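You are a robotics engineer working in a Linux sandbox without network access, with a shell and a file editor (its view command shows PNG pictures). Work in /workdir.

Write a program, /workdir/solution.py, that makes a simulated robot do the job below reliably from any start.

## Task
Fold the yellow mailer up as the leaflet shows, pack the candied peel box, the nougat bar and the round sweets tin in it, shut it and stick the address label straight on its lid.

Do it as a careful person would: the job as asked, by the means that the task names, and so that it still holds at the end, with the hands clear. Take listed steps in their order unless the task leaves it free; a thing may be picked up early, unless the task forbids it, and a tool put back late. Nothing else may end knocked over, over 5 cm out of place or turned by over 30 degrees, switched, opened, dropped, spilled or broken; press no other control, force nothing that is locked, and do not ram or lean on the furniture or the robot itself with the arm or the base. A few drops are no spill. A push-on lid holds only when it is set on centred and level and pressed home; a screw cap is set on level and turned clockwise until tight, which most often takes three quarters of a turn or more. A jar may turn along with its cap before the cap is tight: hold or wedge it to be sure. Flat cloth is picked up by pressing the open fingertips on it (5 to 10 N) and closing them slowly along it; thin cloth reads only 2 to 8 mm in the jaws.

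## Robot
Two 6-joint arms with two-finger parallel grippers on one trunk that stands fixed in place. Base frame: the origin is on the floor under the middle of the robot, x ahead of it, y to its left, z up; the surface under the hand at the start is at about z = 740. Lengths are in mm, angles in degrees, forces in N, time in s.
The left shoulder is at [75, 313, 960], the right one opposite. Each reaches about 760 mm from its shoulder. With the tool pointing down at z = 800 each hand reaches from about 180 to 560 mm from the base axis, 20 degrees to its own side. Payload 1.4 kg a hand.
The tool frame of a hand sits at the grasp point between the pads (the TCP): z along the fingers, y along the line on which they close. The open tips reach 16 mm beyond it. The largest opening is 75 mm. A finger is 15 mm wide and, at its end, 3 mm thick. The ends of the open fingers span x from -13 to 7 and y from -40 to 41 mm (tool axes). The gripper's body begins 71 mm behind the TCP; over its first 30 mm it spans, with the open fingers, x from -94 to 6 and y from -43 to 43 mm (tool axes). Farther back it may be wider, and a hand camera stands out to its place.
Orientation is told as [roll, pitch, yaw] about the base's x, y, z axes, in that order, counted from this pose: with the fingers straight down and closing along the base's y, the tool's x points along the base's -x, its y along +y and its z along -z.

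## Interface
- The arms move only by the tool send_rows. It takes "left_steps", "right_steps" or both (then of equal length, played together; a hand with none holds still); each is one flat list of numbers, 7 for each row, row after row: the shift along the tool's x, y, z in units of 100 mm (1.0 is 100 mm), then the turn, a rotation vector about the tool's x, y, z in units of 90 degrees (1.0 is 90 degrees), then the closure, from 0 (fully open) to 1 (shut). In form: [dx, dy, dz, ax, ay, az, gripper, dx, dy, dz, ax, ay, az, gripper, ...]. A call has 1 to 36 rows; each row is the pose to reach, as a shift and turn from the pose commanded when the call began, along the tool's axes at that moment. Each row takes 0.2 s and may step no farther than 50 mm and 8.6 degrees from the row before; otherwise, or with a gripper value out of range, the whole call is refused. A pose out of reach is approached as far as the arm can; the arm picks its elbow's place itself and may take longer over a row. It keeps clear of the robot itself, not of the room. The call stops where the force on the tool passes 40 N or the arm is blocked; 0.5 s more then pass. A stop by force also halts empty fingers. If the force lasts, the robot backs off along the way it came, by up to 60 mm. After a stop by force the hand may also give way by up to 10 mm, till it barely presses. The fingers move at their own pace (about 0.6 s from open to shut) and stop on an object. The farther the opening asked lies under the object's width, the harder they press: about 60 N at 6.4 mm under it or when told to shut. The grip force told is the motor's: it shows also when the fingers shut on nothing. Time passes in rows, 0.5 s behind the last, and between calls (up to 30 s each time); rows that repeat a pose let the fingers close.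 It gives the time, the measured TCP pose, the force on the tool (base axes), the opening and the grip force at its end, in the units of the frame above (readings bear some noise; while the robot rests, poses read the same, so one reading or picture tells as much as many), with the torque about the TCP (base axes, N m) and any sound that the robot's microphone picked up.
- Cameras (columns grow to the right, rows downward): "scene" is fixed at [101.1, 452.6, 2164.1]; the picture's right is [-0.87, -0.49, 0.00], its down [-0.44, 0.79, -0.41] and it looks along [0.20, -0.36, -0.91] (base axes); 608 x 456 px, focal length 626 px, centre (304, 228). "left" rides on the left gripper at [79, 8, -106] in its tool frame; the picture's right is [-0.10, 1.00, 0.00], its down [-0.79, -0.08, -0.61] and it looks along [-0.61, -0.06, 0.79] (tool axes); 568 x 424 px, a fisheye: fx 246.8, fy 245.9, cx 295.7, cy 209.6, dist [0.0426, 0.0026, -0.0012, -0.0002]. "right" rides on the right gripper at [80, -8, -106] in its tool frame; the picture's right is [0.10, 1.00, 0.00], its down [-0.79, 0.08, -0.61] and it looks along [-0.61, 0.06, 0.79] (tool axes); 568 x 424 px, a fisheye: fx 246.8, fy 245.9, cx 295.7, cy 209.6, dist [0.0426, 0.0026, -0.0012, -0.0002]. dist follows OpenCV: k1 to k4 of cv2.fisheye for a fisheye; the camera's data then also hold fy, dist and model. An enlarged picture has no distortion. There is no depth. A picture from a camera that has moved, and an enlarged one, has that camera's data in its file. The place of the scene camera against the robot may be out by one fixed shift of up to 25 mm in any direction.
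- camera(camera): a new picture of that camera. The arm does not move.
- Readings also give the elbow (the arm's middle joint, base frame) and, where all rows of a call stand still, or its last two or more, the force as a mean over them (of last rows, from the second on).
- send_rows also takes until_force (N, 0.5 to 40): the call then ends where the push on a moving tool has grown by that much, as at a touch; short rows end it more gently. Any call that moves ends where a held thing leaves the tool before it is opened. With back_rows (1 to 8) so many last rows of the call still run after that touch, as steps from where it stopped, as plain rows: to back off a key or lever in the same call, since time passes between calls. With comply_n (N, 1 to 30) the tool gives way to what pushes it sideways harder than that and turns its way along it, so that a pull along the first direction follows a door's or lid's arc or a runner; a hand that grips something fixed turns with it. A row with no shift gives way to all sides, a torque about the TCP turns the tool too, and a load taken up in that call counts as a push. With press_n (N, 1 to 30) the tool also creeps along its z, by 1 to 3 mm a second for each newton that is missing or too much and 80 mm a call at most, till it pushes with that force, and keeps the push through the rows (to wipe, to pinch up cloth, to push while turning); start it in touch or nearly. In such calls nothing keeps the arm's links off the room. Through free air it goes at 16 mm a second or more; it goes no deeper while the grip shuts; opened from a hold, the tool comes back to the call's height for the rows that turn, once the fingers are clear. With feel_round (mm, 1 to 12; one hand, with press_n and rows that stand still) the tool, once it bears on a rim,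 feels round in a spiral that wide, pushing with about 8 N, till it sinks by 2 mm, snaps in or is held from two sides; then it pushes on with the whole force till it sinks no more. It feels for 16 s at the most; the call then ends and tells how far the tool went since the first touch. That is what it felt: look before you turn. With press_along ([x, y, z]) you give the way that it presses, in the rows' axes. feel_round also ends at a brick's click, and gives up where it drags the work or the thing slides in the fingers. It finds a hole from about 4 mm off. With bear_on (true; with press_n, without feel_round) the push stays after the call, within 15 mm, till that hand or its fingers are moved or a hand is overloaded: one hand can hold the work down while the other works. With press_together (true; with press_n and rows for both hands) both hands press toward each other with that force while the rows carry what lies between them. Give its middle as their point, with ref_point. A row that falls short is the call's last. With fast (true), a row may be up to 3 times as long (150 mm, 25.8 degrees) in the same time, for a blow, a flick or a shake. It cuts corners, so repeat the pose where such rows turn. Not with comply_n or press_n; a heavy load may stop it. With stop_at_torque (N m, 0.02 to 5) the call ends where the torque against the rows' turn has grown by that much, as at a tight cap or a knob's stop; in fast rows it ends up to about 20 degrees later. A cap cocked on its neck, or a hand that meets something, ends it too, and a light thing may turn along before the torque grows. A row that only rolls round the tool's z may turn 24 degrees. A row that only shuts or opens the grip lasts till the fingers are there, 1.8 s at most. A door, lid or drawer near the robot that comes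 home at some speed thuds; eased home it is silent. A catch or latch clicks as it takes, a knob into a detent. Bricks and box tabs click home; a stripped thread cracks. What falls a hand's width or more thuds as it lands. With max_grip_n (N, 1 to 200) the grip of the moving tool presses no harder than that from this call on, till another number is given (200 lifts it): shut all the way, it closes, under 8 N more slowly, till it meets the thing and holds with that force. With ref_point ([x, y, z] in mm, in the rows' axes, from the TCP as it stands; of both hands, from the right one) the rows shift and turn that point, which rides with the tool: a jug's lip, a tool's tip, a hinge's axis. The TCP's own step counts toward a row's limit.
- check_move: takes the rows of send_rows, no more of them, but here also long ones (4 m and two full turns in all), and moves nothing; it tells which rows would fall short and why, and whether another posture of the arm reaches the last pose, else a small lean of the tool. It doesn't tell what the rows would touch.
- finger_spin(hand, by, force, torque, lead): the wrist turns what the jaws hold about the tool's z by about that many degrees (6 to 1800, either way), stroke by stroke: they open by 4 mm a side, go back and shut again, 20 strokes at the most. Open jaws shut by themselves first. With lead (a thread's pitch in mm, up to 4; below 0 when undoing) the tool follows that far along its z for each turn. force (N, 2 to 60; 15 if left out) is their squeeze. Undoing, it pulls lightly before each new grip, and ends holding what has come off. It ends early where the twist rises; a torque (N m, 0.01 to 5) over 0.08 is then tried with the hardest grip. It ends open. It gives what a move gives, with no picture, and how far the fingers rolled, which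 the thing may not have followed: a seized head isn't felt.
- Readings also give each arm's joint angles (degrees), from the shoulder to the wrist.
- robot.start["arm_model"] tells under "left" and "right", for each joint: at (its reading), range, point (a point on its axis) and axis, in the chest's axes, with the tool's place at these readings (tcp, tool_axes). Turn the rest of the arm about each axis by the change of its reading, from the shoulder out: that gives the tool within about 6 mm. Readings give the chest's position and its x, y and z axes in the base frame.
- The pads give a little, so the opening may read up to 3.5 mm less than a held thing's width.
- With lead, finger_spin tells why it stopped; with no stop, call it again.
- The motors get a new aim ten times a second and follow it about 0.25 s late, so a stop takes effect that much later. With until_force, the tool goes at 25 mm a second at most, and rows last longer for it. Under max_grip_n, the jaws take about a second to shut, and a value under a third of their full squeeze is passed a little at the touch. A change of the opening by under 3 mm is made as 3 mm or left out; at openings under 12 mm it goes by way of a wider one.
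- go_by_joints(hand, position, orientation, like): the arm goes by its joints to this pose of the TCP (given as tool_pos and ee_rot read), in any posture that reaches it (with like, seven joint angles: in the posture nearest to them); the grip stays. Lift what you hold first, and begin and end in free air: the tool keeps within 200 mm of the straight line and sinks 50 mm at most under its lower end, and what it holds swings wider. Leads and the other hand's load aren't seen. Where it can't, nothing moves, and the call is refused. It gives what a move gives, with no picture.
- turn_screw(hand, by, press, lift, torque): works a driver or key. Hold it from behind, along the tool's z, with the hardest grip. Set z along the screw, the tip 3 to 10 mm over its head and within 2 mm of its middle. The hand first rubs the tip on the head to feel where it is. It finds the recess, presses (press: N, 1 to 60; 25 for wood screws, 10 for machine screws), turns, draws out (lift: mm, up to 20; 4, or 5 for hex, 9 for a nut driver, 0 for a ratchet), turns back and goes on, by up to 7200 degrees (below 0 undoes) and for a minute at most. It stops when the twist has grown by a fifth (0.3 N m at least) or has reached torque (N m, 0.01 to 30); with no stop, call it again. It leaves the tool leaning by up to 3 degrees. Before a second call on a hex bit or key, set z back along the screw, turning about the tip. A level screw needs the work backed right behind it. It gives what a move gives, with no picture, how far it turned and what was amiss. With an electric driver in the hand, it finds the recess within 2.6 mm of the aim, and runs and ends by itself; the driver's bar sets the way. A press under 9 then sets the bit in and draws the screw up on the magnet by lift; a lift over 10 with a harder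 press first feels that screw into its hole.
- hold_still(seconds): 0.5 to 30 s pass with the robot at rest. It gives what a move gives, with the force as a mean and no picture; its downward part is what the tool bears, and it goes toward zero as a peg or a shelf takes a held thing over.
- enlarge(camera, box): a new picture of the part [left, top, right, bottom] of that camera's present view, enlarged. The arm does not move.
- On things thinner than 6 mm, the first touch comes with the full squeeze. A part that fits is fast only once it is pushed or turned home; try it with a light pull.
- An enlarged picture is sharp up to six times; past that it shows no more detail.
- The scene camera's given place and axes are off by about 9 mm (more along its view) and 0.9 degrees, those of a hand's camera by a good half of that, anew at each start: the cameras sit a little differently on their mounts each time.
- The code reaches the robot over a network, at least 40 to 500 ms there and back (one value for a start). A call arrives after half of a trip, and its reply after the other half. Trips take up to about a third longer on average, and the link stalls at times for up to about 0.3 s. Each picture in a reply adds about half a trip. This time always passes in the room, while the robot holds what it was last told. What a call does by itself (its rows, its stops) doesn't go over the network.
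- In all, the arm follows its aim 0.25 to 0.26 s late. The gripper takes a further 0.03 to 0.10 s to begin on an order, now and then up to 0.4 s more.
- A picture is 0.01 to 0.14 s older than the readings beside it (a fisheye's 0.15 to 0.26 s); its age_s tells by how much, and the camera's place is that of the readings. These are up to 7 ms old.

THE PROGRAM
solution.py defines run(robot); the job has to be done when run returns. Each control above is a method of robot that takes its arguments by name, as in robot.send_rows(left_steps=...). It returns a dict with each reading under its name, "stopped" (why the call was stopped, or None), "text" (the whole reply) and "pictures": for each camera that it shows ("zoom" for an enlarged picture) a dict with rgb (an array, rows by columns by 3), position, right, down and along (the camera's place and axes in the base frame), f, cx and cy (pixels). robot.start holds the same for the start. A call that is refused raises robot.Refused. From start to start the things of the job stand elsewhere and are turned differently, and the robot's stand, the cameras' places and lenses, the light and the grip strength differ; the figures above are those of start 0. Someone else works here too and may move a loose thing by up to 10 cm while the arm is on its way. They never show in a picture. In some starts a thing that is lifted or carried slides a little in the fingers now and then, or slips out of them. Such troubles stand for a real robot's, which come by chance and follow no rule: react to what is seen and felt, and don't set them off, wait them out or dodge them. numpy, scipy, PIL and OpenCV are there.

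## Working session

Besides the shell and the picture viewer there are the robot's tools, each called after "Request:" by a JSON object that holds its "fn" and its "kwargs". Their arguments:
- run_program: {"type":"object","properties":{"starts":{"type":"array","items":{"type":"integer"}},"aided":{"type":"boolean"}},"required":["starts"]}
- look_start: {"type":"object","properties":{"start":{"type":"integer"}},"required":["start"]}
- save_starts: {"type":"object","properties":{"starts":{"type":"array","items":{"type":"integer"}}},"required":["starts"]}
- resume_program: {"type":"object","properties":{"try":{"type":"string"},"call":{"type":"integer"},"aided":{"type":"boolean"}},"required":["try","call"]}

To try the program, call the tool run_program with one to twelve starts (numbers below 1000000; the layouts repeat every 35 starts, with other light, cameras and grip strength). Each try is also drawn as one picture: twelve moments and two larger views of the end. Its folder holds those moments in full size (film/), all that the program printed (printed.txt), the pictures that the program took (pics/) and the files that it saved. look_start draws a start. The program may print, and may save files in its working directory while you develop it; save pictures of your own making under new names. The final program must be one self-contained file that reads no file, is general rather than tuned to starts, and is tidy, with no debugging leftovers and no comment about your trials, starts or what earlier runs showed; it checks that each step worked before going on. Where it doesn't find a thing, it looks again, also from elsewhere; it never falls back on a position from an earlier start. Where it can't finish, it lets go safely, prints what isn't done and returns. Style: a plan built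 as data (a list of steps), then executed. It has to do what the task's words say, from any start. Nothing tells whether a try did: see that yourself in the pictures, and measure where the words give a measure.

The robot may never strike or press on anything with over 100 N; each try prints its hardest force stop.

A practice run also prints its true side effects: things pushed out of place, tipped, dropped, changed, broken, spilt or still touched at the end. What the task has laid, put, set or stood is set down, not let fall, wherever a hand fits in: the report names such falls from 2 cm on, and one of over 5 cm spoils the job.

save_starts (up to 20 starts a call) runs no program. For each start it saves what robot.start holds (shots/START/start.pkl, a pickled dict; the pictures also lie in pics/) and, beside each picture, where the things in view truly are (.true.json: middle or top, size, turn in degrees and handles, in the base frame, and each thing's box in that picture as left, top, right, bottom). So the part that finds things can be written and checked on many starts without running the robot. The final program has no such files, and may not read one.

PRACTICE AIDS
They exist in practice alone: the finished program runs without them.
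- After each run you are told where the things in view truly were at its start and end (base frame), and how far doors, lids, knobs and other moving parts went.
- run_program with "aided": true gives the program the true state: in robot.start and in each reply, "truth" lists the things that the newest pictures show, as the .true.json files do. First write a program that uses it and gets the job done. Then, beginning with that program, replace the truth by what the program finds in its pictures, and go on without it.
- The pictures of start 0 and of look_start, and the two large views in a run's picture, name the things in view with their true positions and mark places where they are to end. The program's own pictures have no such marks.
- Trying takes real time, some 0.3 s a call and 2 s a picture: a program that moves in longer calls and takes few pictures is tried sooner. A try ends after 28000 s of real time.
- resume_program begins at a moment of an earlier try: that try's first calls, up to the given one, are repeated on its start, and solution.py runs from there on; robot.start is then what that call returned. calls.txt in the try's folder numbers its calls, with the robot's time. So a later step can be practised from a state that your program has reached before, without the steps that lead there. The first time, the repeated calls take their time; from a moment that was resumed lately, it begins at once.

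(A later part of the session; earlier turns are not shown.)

```bash
cd /workdir && cat dev/mailer.py dev/lid.py
```

```text
from ctl import *


def rectangle(u0, u1, v0, v1):
    return np.array([(u0, v0), (u1, v0), (u1, v1), (u0, v1)], float)


def panel_table():
    """Each panel's parent, a point on its crease, the crease's axis and its outline, all as the blank lies flat."""
    ear = np.array([(84.9, 56.5), (130.5, 56.5), (134.4, 60.5), (134.4, 108.5), (109.5, 122.8), (84.9, 124.5)])
    wing = np.array([(76.6, 129), (88, 130.5), (99, 135), (110, 142), (125, 156), (140, 173), (140, 201.5), (76.6, 223.5)])
    tuck = np.array([(-71.8, 229.6), (71.8, 229.6), (71.8, 274), (69, 286), (61, 293.5), (49, 296), (-49, 296), (-61, 293.5), (-69, 286), (-71.8, 274)])
    table = {'base': (None, (0, 54), (-1, 0, 0), rectangle(-88.3, 88.3, -54, 54)),
             'F': ('base', (0, -54), (-1, 0, 0), np.array([(-84.9, -126.3), (-11, -126.3), (0, -115.5), (11, -126.3), (84.9, -126.3), (84.9, -54), (-84.9, -54)])),
             'B': ('base', (0, 54), (1, 0, 0), rectangle(-84.9, 84.9, 54, 127)),
             'lid': ('B', (0, 127), (1, 0, 0), rectangle(-76.6, 76.6, 127, 229.6)),
             'tuck': ('lid', (0, 229.6), (1, 0, 0), tuck)}
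    for s, n in ((1, 'r'), (-1, 'l')):
        for name, parent, u, outline in [('fe', 'F', 84.9, ear * [1, -1]), ('be', 'B', 84.9, ear), ('W', 'lid', 76.6, wing),
                                         ('O', 'base', 88.3, rectangle(88.3, 161.3, -54.8, 54.8)),
                                         ('T', n + 'O', 161.3, rectangle(161.3, 168.2, -51, 51)),
                                         ('I', n + 'T', 168.2, np.array([(168.2, -51), (238, -48), (238, 48), (168.2, 51)]))]:
            table[n + name] = (parent, (s * u, 0), (0, -s, 0), outline * [s, 1])
    return table


PANELS = panel_table()


def panel_frames(angles):
    """For each panel, the motion that takes it from the flat blank to its folded place."""
    frames = {None: np.eye(4)}
    for name, (parent, point, axis, _) in PANELS.items():
        R = cv2.Rodrigues(np.radians(angles.get(name, 0.)) * np.array(axis, float))[0]
        point = np.array([*point, CARD / 2])
        frames[name] = frames[parent] @ rigid(R, point - R @ point)
    return frames


def rim_samples():
    out = {}
    for name, (_, _, _, outline) in PANELS.items():
        if cv2.contourArea(outline.astype(np.float32), True) < 0:
            outline = outline[::-1]
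        p, n, _ = edge_samples(outline, 5., 6.5) if name[1:] != 'T' else (np.zeros((0, 2)),) * 3
        keep = ~((np.abs(p[:, 0]) > 237) & (np.abs(np.abs(p[:, 1]) - 28) < 13))
        out[name] = np.c_[p, np.zeros(len(p))][keep], np.c_[-n[:, 1], n[:, 0], np.zeros(len(p))][keep]
    return out


RIMS = rim_samples()


class Mailer:
    """Where the mailer stands and how far each crease is folded: x, y, yaw and an angle for each panel."""

    def __init__(self, pose):
        self.state = {}
        self.pose = pose

    @property
    def pose(self):
        return flat_pose(self.state['x'], self.state['y'], self.state['yaw'])

    @pose.setter
    def pose(self, T):
        self.state.update(x=T[0, 3], y=T[1, 3], yaw=untwist(T)[5])

    @staticmethod
    def frames(state):
        pose = flat_pose(state['x'], state['y'], state['yaw'])
        return {name: pose @ T for name, T in panel_frames(state).items() if name}

    def faces(self, state, eye):
        """Each panel's frame, on that face of the card which is turned toward the eye."""
        return {name: T @ rigid(p=[0, 0, 0.3 + (CARD - 0.6) * (T[:3, 2] @ (eye - T[:3, 3]) > 0)]) for name, T in self.frames(state).items()}

    def corners(self, state, eye=(0, 0, 2000)):
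        return [apply(T, np.c_[PANELS[name][3], np.zeros(len(PANELS[name][3]))]) for name, T in self.faces(state, eye).items()]

    def silhouette(self, view, state, scale=1.):
        corners = self.corners(state, view.pose[:3, 3])
        px = np.round(((view.project(np.vstack(corners)) + 0.5) * scale - 0.5) * 16).astype(np.int32)
        mask = np.zeros((np.array(view.bright.shape) * scale).astype(int), np.uint8)
        for outline in np.split(px, np.cumsum([len(c) for c in corners])[:-1]):
            cv2.fillPoly(mask, [outline], 1, shift=4)
        return mask

    def rim(self, state, eye):
        frames = self.faces(state, eye)
        return (np.vstack([apply(frames[name], p) for name, (p, _) in RIMS.items()]),
                np.vstack([d @ frames[name][:3, :3].T for name, (_, d) in RIMS.items()]))

    def search(self, view, votes, spans, rounds=2):
        """Try each free value in turn over its span, for the silhouette that covers the yellow best."""
        small = cv2.resize(votes, None, fx=0.5, fy=0.5, interpolation=cv2.INTER_AREA)
        start = dict(self.state)
        for k in range(rounds):
            for name, span in spans.items():
                values = self.state.get(name, 0.) + np.linspace(-span, span, 13) / (1 + 2 * k)
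                scores = [np.sum(small[:m.shape[0], :m.shape[1]] * m) - 6 * ((x - start.get(name, 0.)) / span) ** 2 for x in values
                          for m in [self.silhouette(view, {**self.state, name: x}, 0.5)]]
                self.state[name] = values[np.argmax(scores)]

    def refine(self, view, votes, spans, reaches=(8, 4, 2)):
        """Lay the silhouette's rim on the yellow's edges; tells how many of its points in sight were met, and of how many."""
        names, start, eye = list(spans), dict(self.state), view.pose[:3, 3]
        usual, spread = np.array([start.get(n, 0.) for n in names]), np.array([spans[n] for n in names], float)
        for reach in reaches:
            X, D = self.rim(self.state, eye)
            px = view.project(X)
            along = view.project(X + D) - px
            n = np.c_[along[:, 1], -along[:, 0]] / (np.linalg.norm(along, axis=1, keepdims=True) + 1e-9)
            mask = self.silhouette(view, self.state).astype(np.float32)
            cover = view.sample(mask, px[:, None] + np.array([-7, -3, 3, 7])[None, :, None] * n[:, None])
            side = cover[:, :2].mean(1) - cover[:, 2:].mean(1)
            n *= np.sign(side)[:, None]
            ts = np.arange(-reach - 3, reach + 3.01, 0.5)
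            line = px[:, None] + ts[None, :, None] * n[:, None]
            y, known = view.sample(view.yellow, line), view.sample(votes, line) != 0
            drop = y[:, 4:-8] - y[:, 8:-4]
            k = np.argmax(drop, 1).clip(1, drop.shape[1] - 2)
            a, b, c = (drop[np.arange(len(k)), k + i] for i in (-1, 0, 1))
            edge = px + (ts[k + 6] + 0.5 * np.clip((a - c) / (2 * np.minimum(a - 2 * b + c, -1e-6)), -1, 1))[:, None] * n
            sight = (np.abs(side) > 0.9) & known[:, 0] & known[:, -1]
            ok = sight & (b > 0.12) & (b >= np.maximum(a, c))

            def errors(x):
                at = view.project(self.rim({**start, **dict(zip(names, usual + spread * x))}, eye)[0][ok])
                return np.r_[np.sum((at - edge[ok]) * n[ok], 1), x * 0.7]
            now = (np.array([self.state.get(n, 0.) for n in names]) - usual) / spread
            fit = least_squares(errors, now, loss='cauchy', f_scale=reach / 3, max_nfev=5, diff_step=None)
            self.state.update(zip(names, usual + spread * fit.x))
        return int(np.sum(np.abs(fit.fun[:ok.sum()]) < 1.2)), int(sight.sum())


def bridge_flutes(view, near):
    """Paint over the card's cut edges where there is card on both sides of them."""
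    size = int(2.6 * view.f[0] / np.linalg.norm(near - view.pose[:3, 3])) * 2 + 3
    view.yellow = cv2.morphologyEx(cv2.GaussianBlur(view.yellow, (0, 0), 0.6), cv2.MORPH_CLOSE, cv2.getStructuringElement(cv2.MORPH_ELLIPSE, (size, size)))


def yellow_votes(view, split):
    """For each pixel: 1 where the card is, -1 where the table is, 0 for what may hide the card (dark, white or grey)."""
    smooth = cv2.GaussianBlur(view.rgb.astype(np.float32), (0, 0), 1.2)
    total = smooth.sum(2) + 30
    warm = (smooth[..., 0] - smooth[..., 2]) / total
    return np.where(view.yellow > split[0], 1, np.where((warm > split[1]) & (view.bright > split[2]), -1, 0)).astype(np.float32)


def colour_split(view, mailer):
    """Limits between the card, the table and the robot, from a picture in which the mailer's place is known."""
    mask = mailer.silhouette(view, mailer.state)
    inside = cv2.erode(mask, np.ones((7, 7))) > 0
    around = (cv2.dilate(mask, np.ones((31, 31))) > 0) & (cv2.dilate(mask, np.ones((9, 9))) == 0)
    r, g, b = np.median(view.rgb[around].astype(float), 0)
    return (np.median(view.yellow[inside]) + np.median(view.yellow[around])) / 2, 0.62 * (r - b) / (r + g + b + 30), 0.35 * r


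def locate(rig, reach, spans):
    """Look for the mailer within `reach` of where it was; tells which share of its outline was met."""
    box = rig.mailer
    view = rig.zoom(np.vstack(box.corners(box.state)), 6 + 0.45 * reach)
    bridge_flutes(view, box.pose[:3, 3])
    votes = yellow_votes(view, rig.split)
    spans = {'x': reach, 'y': reach, 'yaw': 5 + reach / 4.5, **spans}
    box.search(view, votes, spans)
    met, seen = box.refine(view, votes, spans)
    rig.view = view
    return met / max(seen, 60)
from fold import *

LID_HINGE = np.array([54, 74.35])      # v and z of the lid's crease
LID = 102.6                            # from there to the tuck's crease


def radial(angle, along, off=0.):
    """A step in v and z: along a panel that leans by this angle toward the robot, and off its outer face."""
    c, s = polar(angle, 1)
    return np.array([off * c - along * s, along * c + off * s])


def lid_grip_pose(side, back=0.):
    """The jaws on the upright lid, reaching in over a flat wing."""
    return hand_pose([side * 60, 54, 140], [0, 0, 1], side * 66) @ rigid(p=[0, 0, -back])


def hold_lid(rig, side):
    rig.arm[HAND[side]].point = TIP
    fly(rig, side, lid_grip_pose(side, 85), 50, 40, 3)
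    rig.reach(80, 2, **{HAND[side]: rig.box @ lid_grip_pose(side)})
    go(rig, side, [Way(lid_grip_pose(side), gap=0)], 30, 5, max_grip_n=35)


def let_go_lid(rig, side):
    go(rig, side, [Way(lid_grip_pose(side), gap=30)], 30, 2, max_grip_n=200)
    go(rig, side, [lid_grip_pose(side, 100)], 100)


def bend(rig, side, pose, axis, angles, force):
    """Sweep a flap round its crease. The push turns with the flap, and is made up for what the fingertip lags."""
    arm, force = rig.arm[HAND[side]], np.array(force, float)
    for first, last in zip(angles, angles[1:]):
        part = np.linspace(first, last, 3)
        for _ in range(4):
            go(rig, side, [Way(pose(a), rot(axis, a) @ force) for a in part], 60, 2)
            lag = arm.lag
            note(rig, f'bend {last} F {force.round(1)}', [arm.hand])
            if np.linalg.norm(lag) < 6:
                break
            force = np.clip(force + 0.8 * np.linalg.solve(arm.softness, lag) @ rig.box[:3, :3] @ rot(axis, last), -9, 9)
            part = part[-1:]


def squeeze_flap(rig, side, at, gap, seconds):
    """With one finger behind the lid and the other on a flap, shut the jaws so far that the flap keeps a square fold."""
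    arm = rig.arm[HAND[side]]
    go(rig, side, [Way(at(g), gap=g) for g in np.linspace(40, gap, 4)], 25, 2, max_grip_n=30); note(rig, 'squeezed')
    rig.wait(seconds); note(rig, 'dwelt', [arm.hand])


def wing_hand(side, u, v, y):
    """The jaws across the upright lid, reaching in from the side; `y` tells which point between them goes to u and v."""
    return aim([side * u, v, 132], side, 55, 4, 82, [0, side * y, 16])


def fold_wing(rig, side, gap=20, seconds=6):
    arm, wide = rig.arm[HAND[side]], 58
    at = lambda a, off=0.: wing_hand(side, *(np.add([76.6, 54], polar(-a, 41)) + polar(90 - a, 4.5 + off)), -wide / 2 - 1.2)
    arm.point = np.array([0, -side * (wide / 2 + 1.2), 16])
    fly(rig, side, moved(at(0, 14), side * 40), wide, 10, 4, 20)
    rig.reach(90, 2.5, **{arm.hand: rig.box @ at(0, 14)})
    bend(rig, side, at, (0, 0, -side), (0, 30, 60, 90, 125), (0, -2.3, 0))
    squeeze_flap(rig, side, lambda g: wing_hand(side, np.interp(g, [20, 40], [42, 48]), 56.5, g / 2), gap, seconds)
    go(rig, side, [Way(wing_hand(side, u, 60, g / 2), gap=g) for u, g in ((48, 44), (80, 48), (125, 48), (185, 48))], 80, max_grip_n=200); note(rig, 'wing off', [arm.hand])
    rig.mailer.state['rW' if side > 0 else 'lW'] = 85


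def tuck_hand(side, v, z, y, lean=0.):
    """The jaws across the lid, reaching down on it; `y` tells which point between them goes to v and z."""
    return hand_pose([-side * 10, v, z], [side, 0, 0], side * 40, lean, [0, -side * y, 16])


def fold_tuck(rig, side, gap=26, seconds=6):
    arm, ridge = rig.arm[HAND[side]], LID_HINGE + [0, LID]
    wide = 60
    at = lambda a, off=0.: tuck_hand(side, *ridge + radial(a, np.interp(a, [50, 100], [52, 46]), 4 + off), -wide / 2 - 1.2, np.interp(a, [0, 60], [-3, 0]))
    arm.point = np.array([0, side * (wide / 2 + 1.2), 16])
    fly(rig, side, at(0, 14), wide, 5, 2.5, 100)
    bend(rig, side, at, (1, 0, 0), (0, 25, 50, 75, 100, 125), (0, -3.5, 0))
    squeeze_flap(rig, side, lambda g: tuck_hand(side, 56.5, ridge[1] - np.interp(g, [26, 40], [38, 30]), g / 2), gap, seconds)
    go(rig, side, [Way(tuck_hand(side, 60, z, g / 2), gap=g) for z, g in ((147, 44), (180, 50), (222, 50))], 80, max_grip_n=200)
    leave(rig, side, 0, 150); note(rig, 'tuck off', [arm.hand])
    rig.mailer.state['tuck'] = 78


def front_grip_pose(side, back=0.):
    return hand_pose([side * (18 + back / 3), -54, 36 + back], [side, 0, 0], side * 25, -min(back / 3, 12))


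def hold_front(rig, side):
    """Grip the front wall and hold the box down by it."""
    rig.arm[HAND[side]].point = TIP
    fly(rig, side, front_grip_pose(side, 50), 24, 5, 1.5, 60, [moved(front_grip_pose(side, 50), side * 140, -15, 30)])
    go(rig, side, [front_grip_pose(side, 30), front_grip_pose(side)], 70, 1)
    go(rig, side, [Way(front_grip_pose(side), gap=0)], 30, 5, max_grip_n=30)
    go(rig, side, [Way(front_grip_pose(side), -8 * UP)], 30)


def let_go_front(rig, side):
    go(rig, side, [front_grip_pose(side)], 30)
    go(rig, side, [Way(front_grip_pose(side), gap=24)], 30, 2, max_grip_n=200)
    go(rig, side, [front_grip_pose(side, 30), front_grip_pose(side, 55), moved(front_grip_pose(side, 60), side * 130, -15, 10)], 100)


def wall_top_pose(side, z):
    return aim([side * 85, -5, z], side, 38)


def hold_wall_top(rig, side):
    """Hold the box down with the shut fingertips on a side wall, outside of all that the lid sweeps."""
    rig.arm[HAND[side]].point = TIP
    fly(rig, side, wall_top_pose(side, 90), 0, 15, 1, 50)
    go(rig, side, [wall_top_pose(side, 77), Way(wall_top_pose(side, 77), -20 * UP)], 30)


def lid_way(side, lid, tuck=None, along=70, off=0., gap=OPEN, lean=0., push=0.):
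    """One fingertip on the lid at this angle; the other, if an angle is given for the tuck, holds the tuck in."""
    rear = LID_HINGE + radial(lid, along, 1.35 + off)
    if tuck:
        span = rear - (LID_HINGE + radial(lid, LID) + radial(lid + tuck, 36, 1.35))
        gap, lean = np.linalg.norm(span), -np.degrees(np.arctan2(span[1], span[0]))
    return Way(hand_pose([-side * 5, *rear], [side, 0, 0], side * 30, lean, [6, -side * gap / 2, 16]), (0, *radial(lid, -1.5 * bool(tuck), -push)), gap)


def tip_lid(rig, side, top=62):
    """Bend the lid forward with the shut fingers, so that it stays about half open."""
    arm = rig.arm[HAND[side]]
    arm.point = np.array([6, 0, 16.])
    at = lambda a, off=3., along=84: lid_way(side, a, None, along, off, 0, np.interp(a, [0, 30], [0, -8])).pose
    fly(rig, side, at(0, 16, 120), 0, 0, 3, 110)
    rig.reach(90, 2.5, **{arm.hand: rig.box @ at(0, 16)})
    bend(rig, side, at, (1, 0, 0), (0, 20, 42, top), (0, -2, 0))
    rig.wait(2); note(rig, 'tipped')
    go(rig, side, [at(45), at(32), raised(at(30), 30)], 80); note(rig, 'off')


def shut_lid(rig, side):
    arm = rig.arm[HAND[side]]
    arm.point = np.array([6, 0, 16.])
    way = lambda *a, **k: lid_way(side, *a, **k)
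    rig.move(100, **{arm.hand: Way(rig.box @ raised(way(36, off=6).pose, 40), gap=OPEN)})
    rig.reach(80, 2, **{arm.hand: rig.box @ way(36, off=6).pose}); note(rig, 'astride')
    go(rig, side, [way(37, gap=60, lean=-5), way(38, 105), way(39, 122)], 30, 3); note(rig, 'pinched')
    for a in (47, 55, 63):
        go(rig, side, [way(a, 121, push=(a - 40) / 16)], 40, 2); note(rig, f'lid {a}')
    go(rig, side, [way(65, gap=66, lean=-8, push=2.2)], 50, 1); note(rig, 'opened')
    for a in (75, 83, 90):
        go(rig, side, [way(a, push=3, lean=-3)], 40, 2); note(rig, f'lid {a}')
    go(rig, side, [way(90, push=12, lean=-3)], 30, 10); note(rig, 'pressed')
    go(rig, side, [way(90, lean=-3), raised(way(90).pose, 70)], 50, 5)
```

```bash
cd /workdir && cat dev/goods.py dev/label.py dev/things.py
```

```text
from lid import *
from things import *

LIKE = 0.58        # the likeness from which on a thing counts as seen


def swung(hand, angle, reach=0., lean=0.):
    """The parking pose, turned outward round the shoulder."""
    shoulder = np.array([60, -300 * SIDE[hand], 0])
    T = hand_pose(apply(park_pose(hand), TIP) + [reach, 0, 20] - shoulder, [-1, 0, 0], -lean)
    return rigid(rot(UP, -SIDE[hand] * angle), shoulder) @ T


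def around(middle, half, z):
    return [(middle[0] + a * half, middle[1] + b * half, z) for a in (-1, 1) for b in (-1, 1)]


def look_closely(rig, thing, pose):
    return fit_thing(rig.zoom(around(pose[:2, 3], max(np.abs(thing.patches[0][1]).max(), 75) + 15, pose[2, 3])), thing, pose)


def find(rig, thing, side):
    """The pose of a thing's top on this side of the table. Where it isn't seen, the arm there moves out of the way, and at last looks itself."""
    hand, middle = HAND[side], (430, -350 * side)
    for camera, pose in [('scene', swung(hand, 35)), ('scene', swung(hand, -65)), (hand, swung(hand, -30, 70, 15)), (hand, swung(hand, 10, 70, 15))]:
        rig.move(250, 3, **{hand: rig.route(hand, pose)})
        view = rig.zoom(around(middle, 260, TABLE), 0) if camera == 'scene' else rig.look(hand)
        pose, likeness = fit_thing(view, thing, spot(view, thing, middle, 350))
        if camera == 'scene' and likeness > LIKE - 0.15:
            pose, likeness = look_closely(rig, thing, pose)
        note_thing(rig, f'find {camera}', thing, pose, likeness)
        if likeness > LIKE:
            return pose
    raise Trouble(f'the {thing.name} is not to be seen')


# How a thing is packed: its width in the jaws, the turns at which they fit on it, how far from its middle they take it, and where
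# its foot goes in the mailer.
Good = namedtuple('Good', 'thing width turns ahead place')
SWEETS_TIN = Good(TIN, 53, range(0, 360, 15), 0, flat_pose(35, -5, -90, CARD + 3) @ rigid(rot([1, 0, 0], 8)))
PEEL_BOX = Good(PEEL, 50, (0, 180), 7, flat_pose(-28, 2, -90, CARD) @ rigid(rot([1, 0, 0], -2)))
NOUGAT_BAR = Good(NOUGAT, 34, (0, 180), 0, flat_pose(3, -5, 180, CARD + 17))


def holding_pose(good, z=0.):
    """The hand on a thing that is `z` above where it stands; it leans so that its fingers go into the mailer."""
    return hand_pose([good.ahead, 0, 6.5 + z], [1, 0, 0], 28)


def beside_mailer(good):
    """Where the hand passes on its way to and from the open mailer, clear of the lid's wing."""
    T = good.place @ holding_pose(good)
    return moved(T, *(np.array([-215, -20, 115]) - apply(T, TIP)))


def in_mailer(rig, pose):
    return bool(np.all(np.abs(apply(inv(rig.mailer.pose), pose[:3, 3])[:2]) < [66, 42]))


def holds(rig, good):
    return abs(rig.arm['left'].width - good.width + 1) < 5


def pick_up(rig, good, pose):
    """Look at a thing from above, feel for what it stands on, and lift it; tells whether the jaws have it."""
    arm, thing, gap = rig.arm['left'], good.thing, min(good.width + 22, OPEN)
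    foot = lambda turn: pose @ flat_pose(0, 0, turn, -thing.depth)

    def spare(turn):
        poses = [foot(turn) @ holding_pose(good, z) for z in (0, 100)]
        free = min(min(arm.margin(T), clearance(T, gap, rig.mailer.pose, (-140, -56, 0), (140, 60, 245))) for T in poses)
        return min(free, 22) - 4 * foot(turn)[0, 0]
    turn = max(good.turns, key=spare)
    rig.box, arm.point = foot(turn), TIP
    fly(rig, -1, holding_pose(good, 60), gap, 40, 3)
    rig.wait(0.5)
    view, yaw = rig.look('left'), int(untwist(pose)[5])
    pose, likeness = fit_thing(view, thing, spot(view, thing, pose[:2, 3], 90, range(yaw - 12, yaw + 13, 6)), 6)
    note_thing(rig, 'hover', thing, pose, likeness)
    if likeness > LIKE:
        rig.box = foot(turn)
        rig.reach(70, 1.5, left=[rig.box @ holding_pose(good, z) for z in (40, 24)])
        go(rig, -1, [Way(holding_pose(good, -4), -3 * UP)], 30, 3)
        height = apply(inv(rig.box), arm.tip)[2] - 3
        note(rig, 'down', ['left'])
        if height < 13:
            rig.box = raised(rig.box, height)
            go(rig, -1, [holding_pose(good)], 30, 2)
            go(rig, -1, [Way(holding_pose(good), gap=0)], 30, 6, max_grip_n=5)
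            note(rig, 'shut', ['left'])
            if not holds(rig, good):
                go(rig, -1, [Way(holding_pose(good), gap=OPEN)], 30, 3)
    go(rig, -1, [holding_pose(good, 30), holding_pose(good, 100)], 80)
    return arm.gap == 0 and holds(rig, good)


def put_in(rig, good):
    """Carry a thing over the mailer's wall, set it down inside and let go."""
    arm = rig.arm['left']
    at = lambda z, v=0.: moved(good.place @ holding_pose(good), 0, v, z)
    high = 98 - good.place[2, 3]
    rig.box = rig.mailer.pose
    rig.move(160, left=rig.route('left', rig.box @ beside_mailer(good)))
    if holds(rig, good):
        see(rig)
        rig.reach(110, 1.5, left=[rig.box @ T for T in (at(high + 8, -12), at(high - 8, -3))])
        note(rig, 'over', ['left'])
        if holds(rig, good):
            go(rig, -1, [at(14)], 55, 1)
            go(rig, -1, [Way(at(-1), -2 * UP)], 25, 3)
            note(rig, 'set', ['left'])
            sunk = np.clip((inv(rig.box) @ arm.pose - at(0))[2, 3], -4, 20)
            go(rig, -1, [at(sunk)], 25)
            go(rig, -1, [Way(at(sunk), gap=good.width + 7)], 25, 4)
            note(rig, 'open', ['left'])
            go(rig, -1, [at(30 + sunk)], 35, max_grip_n=200)
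        go(rig, -1, [at(high - 8, -3), at(high + 8, -12), beside_mailer(good)], 110)
    go(rig, -1, [Way(beside_mailer(good), gap=OPEN)])


def pack(rig, good):
    pose = find(rig, good.thing, -1)
    if in_mailer(rig, pose):
        return True
    if not pick_up(rig, good, pose):
        return False
    put_in(rig, good)
    park(rig, -1)
    see(rig)
    thing = lying_on(good.thing, CARD_COLOUR)
    view = rig.zoom(around(rig.box[:2, 3], 100, TABLE + 20))
    pose, likeness = fit_thing(view, thing, spot(view, thing._replace(top=good.place[2, 3] + thing.depth), rig.box[:2, 3], 100))
    note_thing(rig, 'packed', thing, pose, likeness)
    return likeness > LIKE - 0.15 and in_mailer(rig, pose)
from goods import *

FEEDER = np.array([(-60, -16, -75), (60, 102, -1)])       # its corners, from the label
LABEL_PLACE = flat_pose(20, 2.7, 0, 75.7)                 # on the shut mailer
Grip = namedtuple('Grip', 'side turn camera taking laying')    # how the jaws lie on the label, and their pitch for taking and laying it


def label_way(grip, pitch, v, z, gap=0):
    """The jaws astride the label's near end, with the tip of the lower finger's pad at this place."""
    R = rot([1, 0, 0], -pitch) @ rot([0, 0, 1], grip.turn)
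    return Way(tool_pose([0, v, z] + R @ [0, 0, gap / 2], R @ [0, 1, 0], R @ [grip.camera, 0, 0]), gap=gap)


def taking_ways(grip, pitch):
    """Look, get the lower pad under the overhanging end, bend the end up till it lies on the pad, shut, lift."""
    c, s = polar(pitch, 1)
    wide = max(30, (10 * s + 7) / c)
    at = lambda bent, off: (-20 - polar(bent, 20)[0] + 10 * c + off * s, polar(bent, 20)[1] - 10 * s + off * c)
    under = at(0, -6)
    return [label_way(grip, pitch, *place) for place in [
        (-56, 14, wide), (-48, under[1], wide), (*under, wide), (*at(0, 1), wide), (*at(pitch / 3, 1), wide), (*at(pitch * 2 / 3, 1), wide * 2 / 3),
        (*at(pitch, 0), 14), at(pitch, 0), (-20, 35), (-20, 90)]]


def laying_ways(grip, pitch, free=70.):
    """Hover, touch the far end down and sink, leaving the label a little slack; then open and draw the fingers out."""
    reach, rise = polar(pitch, free)
    sinking = [(40 - free + short * (free - reach) + slack, height * rise)
               for height, short, slack in ((1, 1, -1), (0.85, 0.69, -1), (0.69, 0.47, 0), (0.42, 0.28, 1.5))]
    v, z = sinking[-1]
    return [label_way(grip, pitch, *at) for at in [(39 - reach, rise + 16), *sinking, (v, z - 2, 14), (v - 20, z, 14), (v - 26, z + 14, 14)]]


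def choose_grip(rig, label, yaws):
    """The flattest and straightest way for a hand both to take the label and to lay it, and by which of `yaws` to turn the mailer for that."""
    def flattest(grip, ways, pitches, frame, block):
        def cost(pitch):
            poses = [(frame @ way.pose, way.gap) for way in ways(grip, pitch)]
            spare = min(min(rig.arm[HAND[grip.side]].margin(T) - 11, clearance(T, gap, frame, *block) - 4) for T, gap in poses[:2] + poses[-3:])
            return max(pitch, 36 + pitch / 4) + 8 * max(-spare, 0)
        return min((cost(pitch), pitch) for pitch in pitches)
    choices = []
    for grip in (Grip(side, turn, camera, 0, 0) for side, camera in ((1, 1), (1, -1), (-1, -1)) for turn in range(-60, 61, 15)):
        taking = flattest(grip, taking_ways, range(24, 73, 6), label, FEEDER)
        for yaw in yaws if taking[0] < 250 else ():
            place = rig.mailer.pose @ flat_pose(0, yaw * 0.7, yaw, 0) @ LABEL_PLACE
            laying = flattest(grip, laying_ways, range(30, 67, 6), place, ((-110, -58, -76), (70, 54, 0)))
            choices.append((taking[0] + laying[0] + grip.turn ** 2 / 100 + 15 * bool(yaw) + yaw / 10,
                            grip._replace(taking=taking[1], laying=laying[1]), yaw))
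    if not choices:
        raise Trouble('no hand reaches the label')
    return min(choices)


def presser_pose(side, u, v, z):
    return hand_pose([u, v, z], [side, 0, 0], side * 22, 0)


def turn_mailer(rig, target):
    slide(rig, [between(rig.box, target, t) for t in (0.5, 1)], lambda side, off, z: aim([side * (92 + 1.5 * off), 0, 35 + 0.7 * z], side, 35, -10 - 10 * side),
          lambda side: np.array([-side * 4., 0, 0]))


def take_label(rig, grip, label):
    """Tells whether the label was where it had been seen."""
    arm, ways = rig.arm[HAND[grip.side]], taking_ways(grip, grip.taking)
    rig.box, arm.point = label, TIP
    fly(rig, grip.side, ways[0].pose, ways[0].gap, 60, 2)
    rig.wait(0.5)
    view = rig.look(arm.hand)
    rig.box, share = fit_outline(view, whiteness(view, label[:3, 3]), label, LABEL.patches[1][1], [8, 8, 5, 0, 0, 3], (12, 6, 3, 2))
    note_thing(rig, f'hand {untwist(inv(label) @ rig.box)}', LABEL, rig.box, share)
    if share < 0.45:
        leave(rig, grip.side, 60, 0)
        return False
    rig.reach(40, 1, **{arm.hand: rig.box @ ways[1].pose})
    go(rig, grip.side, ways[2:3], 20, 2); note(rig, 'under', [arm.hand])
    go(rig, grip.side, ways[3:7], 20, 2); note(rig, 'bent', [arm.hand])
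    go(rig, grip.side, ways[7:8], 20, 6, max_grip_n=20); note(rig, 'shut', [arm.hand])
    go(rig, grip.side, ways[8:], 35); note(rig, 'lifted', [arm.hand])
    return True


def label_in_hand(rig, grip):
    """By how much the label that hangs over its place is off, across and in its turn; None if it isn't there."""
    hanging = rig.box @ rigid(rot([1, 0, 0], -grip.laying - 3), [0, 37, 13]) @ rigid(p=[0, -40, 0])
    view = rig.zoom(around(hanging[:2, 3], 70, hanging[2, 3]))
    pose, share = fit_outline(view, whiteness(view, hanging[:3, 3]), hanging, LABEL.patches[1][1], [6, 6, 2, 4, 1.5, 8], (10, 5, 3, 2))
    note_thing(rig, f'hanging {untwist(inv(hanging) @ pose)}', LABEL, pose, share)
    return untwist(inv(hanging) @ pose)


def lay_label(rig, grip):
    side, ways = grip.side, laying_ways(grip, grip.laying)
    at, beside = lambda z: presser_pose(-side, 0, 22, z), presser_pose(-side, -side * 110, 45, 50)
    rig.box = rig.mailer.pose @ LABEL_PLACE
    rig.arm[HAND[-side]].point = TIP
    fly(rig, side, ways[0].pose, 0, 28, 1)
    label_in_hand(rig, grip)
    go(rig, side, ways[1:5], 25, 3); note(rig, 'laid', [HAND[side]])
    fly(rig, -side, at(14), 0, 4, 2, 25, [beside])
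    go(rig, -side, [at(0), Way(at(0), -6 * UP)], 30, 3); note(rig, 'held')
    go(rig, side, ways[5:6], 25, 3, max_grip_n=200)
    go(rig, side, ways[6:], 25, 2); note(rig, 'off', [HAND[side]])
    go(rig, -side, [at(0), at(15), beside], 80)
    park(rig, -side)
    go(rig, side, [raised(ways[0].pose, 15)], 80)
    park(rig, side)


def stick_label(rig):
    label = find(rig, LABEL, 1)
    park(rig, 1)
    see(rig)
    cost, grip, yaw = choose_grip(rig, label, (0, 15, 28))
    log('grip', cost, grip, yaw)
    if yaw:
        turn_mailer(rig, rig.box @ flat_pose(0, yaw * 0.7, yaw, 0))
        see(rig)
        cost, grip, yaw = choose_grip(rig, label, (0,))
        log('grip', cost, grip, yaw)
    if not take_label(rig, grip, label):
        return False
    lay_label(rig, grip)
    return True


def press_label(rig):
    see(rig)
    place = rig.box @ LABEL_PLACE
    label, likeness = look_closely(rig, lying_on(LABEL, CARD_COLOUR), place)
    note_thing(rig, f'stuck {untwist(inv(place) @ label)}', LABEL, label, likeness)
    rig.box = label
    at = lambda v, z: presser_pose(-1, 0, v, z)
    fly(rig, -1, at(30, 14), 0, 40, 2)
    for v in (30, 10, -10, -30):
        go(rig, -1, [at(v, 14)], 50, 1)
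        go(rig, -1, [at(v, 0), Way(at(v, 0), -6 * UP)], 30, 4); note(rig, f'press {v}', ['left'])
        go(rig, -1, [at(v, 0), at(v, 14)], 50)
    leave(rig, -1, 50, 60)
    park(rig, -1)
    return True
from mailer import *


def circle(u, v, radius):
    turns = np.linspace(0, 2 * np.pi, 24, endpoint=False)
    return np.c_[u + radius * np.cos(turns), v + radius * np.sin(turns)]


# How a thing looks from above: patches of colour, each painted over those before it. The first is its surroundings, the second its
# outline, and a patch without a colour may look anyhow. `top` is its height over the table, `depth` that of its sides.
Thing = namedtuple('Thing', 'name top depth patches')
BOARD_COLOUR, CARD_COLOUR = (200, 170, 130), (195, 148, 22)
NOUGAT = Thing('nougat bar', 26, 17, [
    (BOARD_COLOUR, rectangle(-59, 59, -26, 26)), ((228, 215, 198), rectangle(-50, 50, -17, 17)), ((55, 130, 50), rectangle(-50, -34.7, -17, 17)),
    ((228, 215, 105), circle(-42.3, 0, 5.5)), ((190, 160, 142), rectangle(-22.5, 38, -1.3, 10)), ((195, 183, 165), rectangle(-12, 27, -12, -6))])
PEEL = Thing('candied peel box', 26, 17, [
    (BOARD_COLOUR, rectangle(-47, 47, -34, 34)), ((52, 122, 62), rectangle(-38, 38, -25, 25)), ((110, 160, 90), rectangle(-33, -10, -8, 11)),
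    ((228, 195, 45), circle(-17.4, -3.5, 7.5)), ((135, 172, 135), rectangle(-5, 34, 0, 10)), ((100, 152, 105), rectangle(2, 27, -10, -5))])
TIN = Thing('round sweets tin', 26, 17, [
    (BOARD_COLOUR, circle(0, 0, 35.5)), ((190, 36, 34), circle(0, 0, 26.5)), ((228, 205, 105), circle(0, 5.7, 11.4)),
    ((212, 125, 118), rectangle(-15, 15, -16.7, -10.5))])
BOARD = Thing('board', 9, 9, [
    ((175, 130, 85), rectangle(-91, 91, -136, 136)), (BOARD_COLOUR, rectangle(-75, 75, -120, 120)), (None, rectangle(-57, 57, -110, 104))])
LABEL = Thing('address label', 75, 0, [
    ((66, 68, 76), rectangle(-54, 54, -5, 92)), ((232, 228, 228), rectangle(-30, 30, -40, 40)), ((215, 150, 150), rectangle(-24, 24, 25.5, 34)),
    ((195, 190, 190), rectangle(-25, 22, -6, 7)), ((150, 147, 147), rectangle(-20.5, 20.5, -34, -15.5))])


def lying_on(thing, colour):
    outline = thing.patches[1][1]
    return thing._replace(patches=[(colour, outline * (1 + 5 / np.abs(outline).max(0))), *thing.patches[1:]])


def tones(rgb):
    """Colours as ratios, which light and a camera's cast only shift."""
    r, g, b = np.moveaxis(np.log(np.asarray(rgb, np.float32) + 20), -1, 0)
    return np.stack([r - g, b - g, 0.6 * g], -1)


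def portrait(thing, step, turn=0., eye=(0, 0, 1)):
    """The thing's top as a picture, and which of its pixels count: not those in which an eye over there sees its sides."""
    size = int(max(np.linalg.norm(outline, axis=1).max() for _, outline in thing.patches) / step) + 1
    outline = thing.patches[1][1]
    sides = cv2.convexHull(np.vstack([outline, outline + thing.depth * np.array(eye[:2]) / eye[2]]).astype(np.float32))[:, 0]
    picture, counts = np.full((6 * size + 3, 6 * size + 3, 3), thing.patches[0][0], np.float32), np.zeros((6 * size + 3,) * 2, np.float32)
    for k, (colour, patch) in enumerate([thing.patches[0], (thing.patches[1][0], sides), *thing.patches[1:]]):
        corners = [np.round((patch @ rot([0, 0, 1], turn)[:2, :2].T * 3 / step + 3 * size + 1) * 16).astype(np.int32)]
        cv2.fillPoly(counts, corners, float(bool(colour) and k != 1), shift=4)
        cv2.fillPoly(picture, corners, colour or thing.patches[1][0], shift=4)
    picture, counts = (cv2.resize(x, None, fx=1 / 3, fy=1 / 3, interpolation=cv2.INTER_AREA) for x in (picture, counts))
    return tones(cv2.GaussianBlur(picture, (0, 0), 0.7)), counts


def spot(view, thing, middle, half, turns=range(0, 360, 6), step=3.):
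    """Where round `middle` the picture looks most like the thing."""
    plane = flat_pose(*middle, 0, TABLE + thing.top)
    field, best = tones(top_view(view, blurred(view, plane[:3, 3], 0.5 * step), plane, (half, half), step)), (-np.inf,)
    for turn in turns:
        model, counts = portrait(thing, step, turn, (view.pose[:3, 3] - plane[:3, 3]) @ rot([0, 0, 1], turn))
        counts /= counts.sum()
        model -= np.tensordot(counts, model, 2)
        shared = sum(cv2.filter2D(field[..., c], -1, counts * model[..., c]) for c in range(3))
        spread = cv2.filter2D(np.sum(field ** 2, 2), -1, counts) - np.sum(cv2.filter2D(field, -1, counts) ** 2, 2)
        _, score, _, at = cv2.minMaxLoc(2 * shared / (spread + np.sum(counts[..., None] * model ** 2)))
        best = max(best, (score, *(np.array(at) * step - half), turn))
    return plane @ flat_pose(*best[1:], 0)


def blurred(view, at, width):
    return cv2.GaussianBlur(view.rgb.astype(np.float32), (0, 0), max(width * view.f[0] / np.linalg.norm(at - view.pose[:3, 3]), 0.4))


def fit_thing(view, thing, pose, rise=0.):
    """Lay the thing's portrait on the picture, starting from this pose; its height may change by about `rise`.
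    Gives the pose of its top and the likeness, which is 1 at best."""
    for step in (3., 1.2):
        model, counts = portrait(thing, step, 0, apply(inv(pose), view.pose[:3, 3]))
        points = np.c_[(np.argwhere(counts > 0.5)[:, ::-1] - len(counts) // 2) * step, np.zeros(np.sum(counts > 0.5))][None]
        model, field = model[counts > 0.5] - model[counts > 0.5].mean(0), tones(blurred(view, pose[:3, 3], 0.6 * step))

        def placed(x):
            return pose @ twist([10 * x[0], 10 * x[1], rise * x[2], 0, 0, 10 * x[3]])

        def colours(x):
            seen = view.sample(field, view.project(apply(placed(x), points)))[0]
            return seen - seen.mean(0)
        x = np.zeros(4)
        for _ in range(7):
            seen = colours(x)
            slopes = np.array([np.ravel(colours(x + d) - colours(x - d)) / 0.2 for d in 0.1 * np.eye(4)] + [np.ravel(model * c) for c in np.eye(3)])
            x -= np.clip(np.linalg.solve(slopes @ slopes.T + 1e-3 * len(seen) * np.diag([1, 1, 1, 1, 1e-3, 1e-3, 1e-3]) / 20, slopes @ seen.ravel())[:4], -0.4, 0.4)
        pose, seen = placed(x), colours(x)
    return pose, 2 * np.sum(seen * model) / (np.sum(seen ** 2) + np.sum(model ** 2))


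def fit_outline(view, image, T, outline, spread, reaches=(8, 4, 2)):
    """Move a flat outline from pose T onto the edges of a patch that is bright in `image`; `spread` tells how far each of the
    six ways may go. Gives the pose and the share of the outline that was met."""
    p, n, _ = edge_samples(outline, 2.5, 0.)
    X, N, spread, x = np.c_[p, 0 * p[:, 0]], np.c_[n, 0 * n[:, 0]], np.array(spread, float), np.zeros(6)
    for reach in reaches:
        pose, ts = T @ twist(x * spread), np.arange(-reach - 1.5, reach + 1.51, 0.25)
        values = view.sample(image, view.project(apply(pose, X[:, None] + ts[None, :, None] * N[:, None])))
        drop = values[:, 3:-9] - values[:, 9:-3]
        k = np.argmax(drop, 1).clip(1, drop.shape[1] - 2)
        a, b, c = (drop[np.arange(len(k)), k + i] for i in (-1, 0, 1))
        t = ts[k + 6] + 0.125 * np.clip((a - c) / np.minimum(a - 2 * b + c, -1e-6), -2, 2)
        ok = (b > 0.35 * np.percentile(b, 80)) & (b >= np.maximum(a, c))
        edge = view.project(apply(pose, X + t[:, None] * N))[ok]
        along = (view.project(apply(pose, X + np.cross([0, 0, 1], N))) - view.project(apply(pose, X)))[ok]
        across = along[:, ::-1] * [1, -1] / np.sum(along ** 2, 1, keepdims=True)
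        fit = least_squares(lambda x: np.r_[np.sum((view.project(apply(T @ twist(x * spread), X[ok])) - edge) * across, 1), x * 0.5],
                            x, loss='cauchy', f_scale=reach / 4, max_nfev=8)
        x = fit.x
    return T @ twist(x * spread), np.sum(np.abs(fit.fun[:-6]) < 0.8) / len(X)


def whiteness(view, at):
    """How white each pixel is, with print of a few millimetres painted over."""
    size = int(2.5 * view.f[0] / np.linalg.norm(at - view.pose[:3, 3])) * 2 + 3
    white = cv2.GaussianBlur(view.rgb.astype(np.float32), (0, 0), 0.7).min(2)
    return cv2.morphologyEx(white, cv2.MORPH_CLOSE, cv2.getStructuringElement(cv2.MORPH_ELLIPSE, (size, size)))
```

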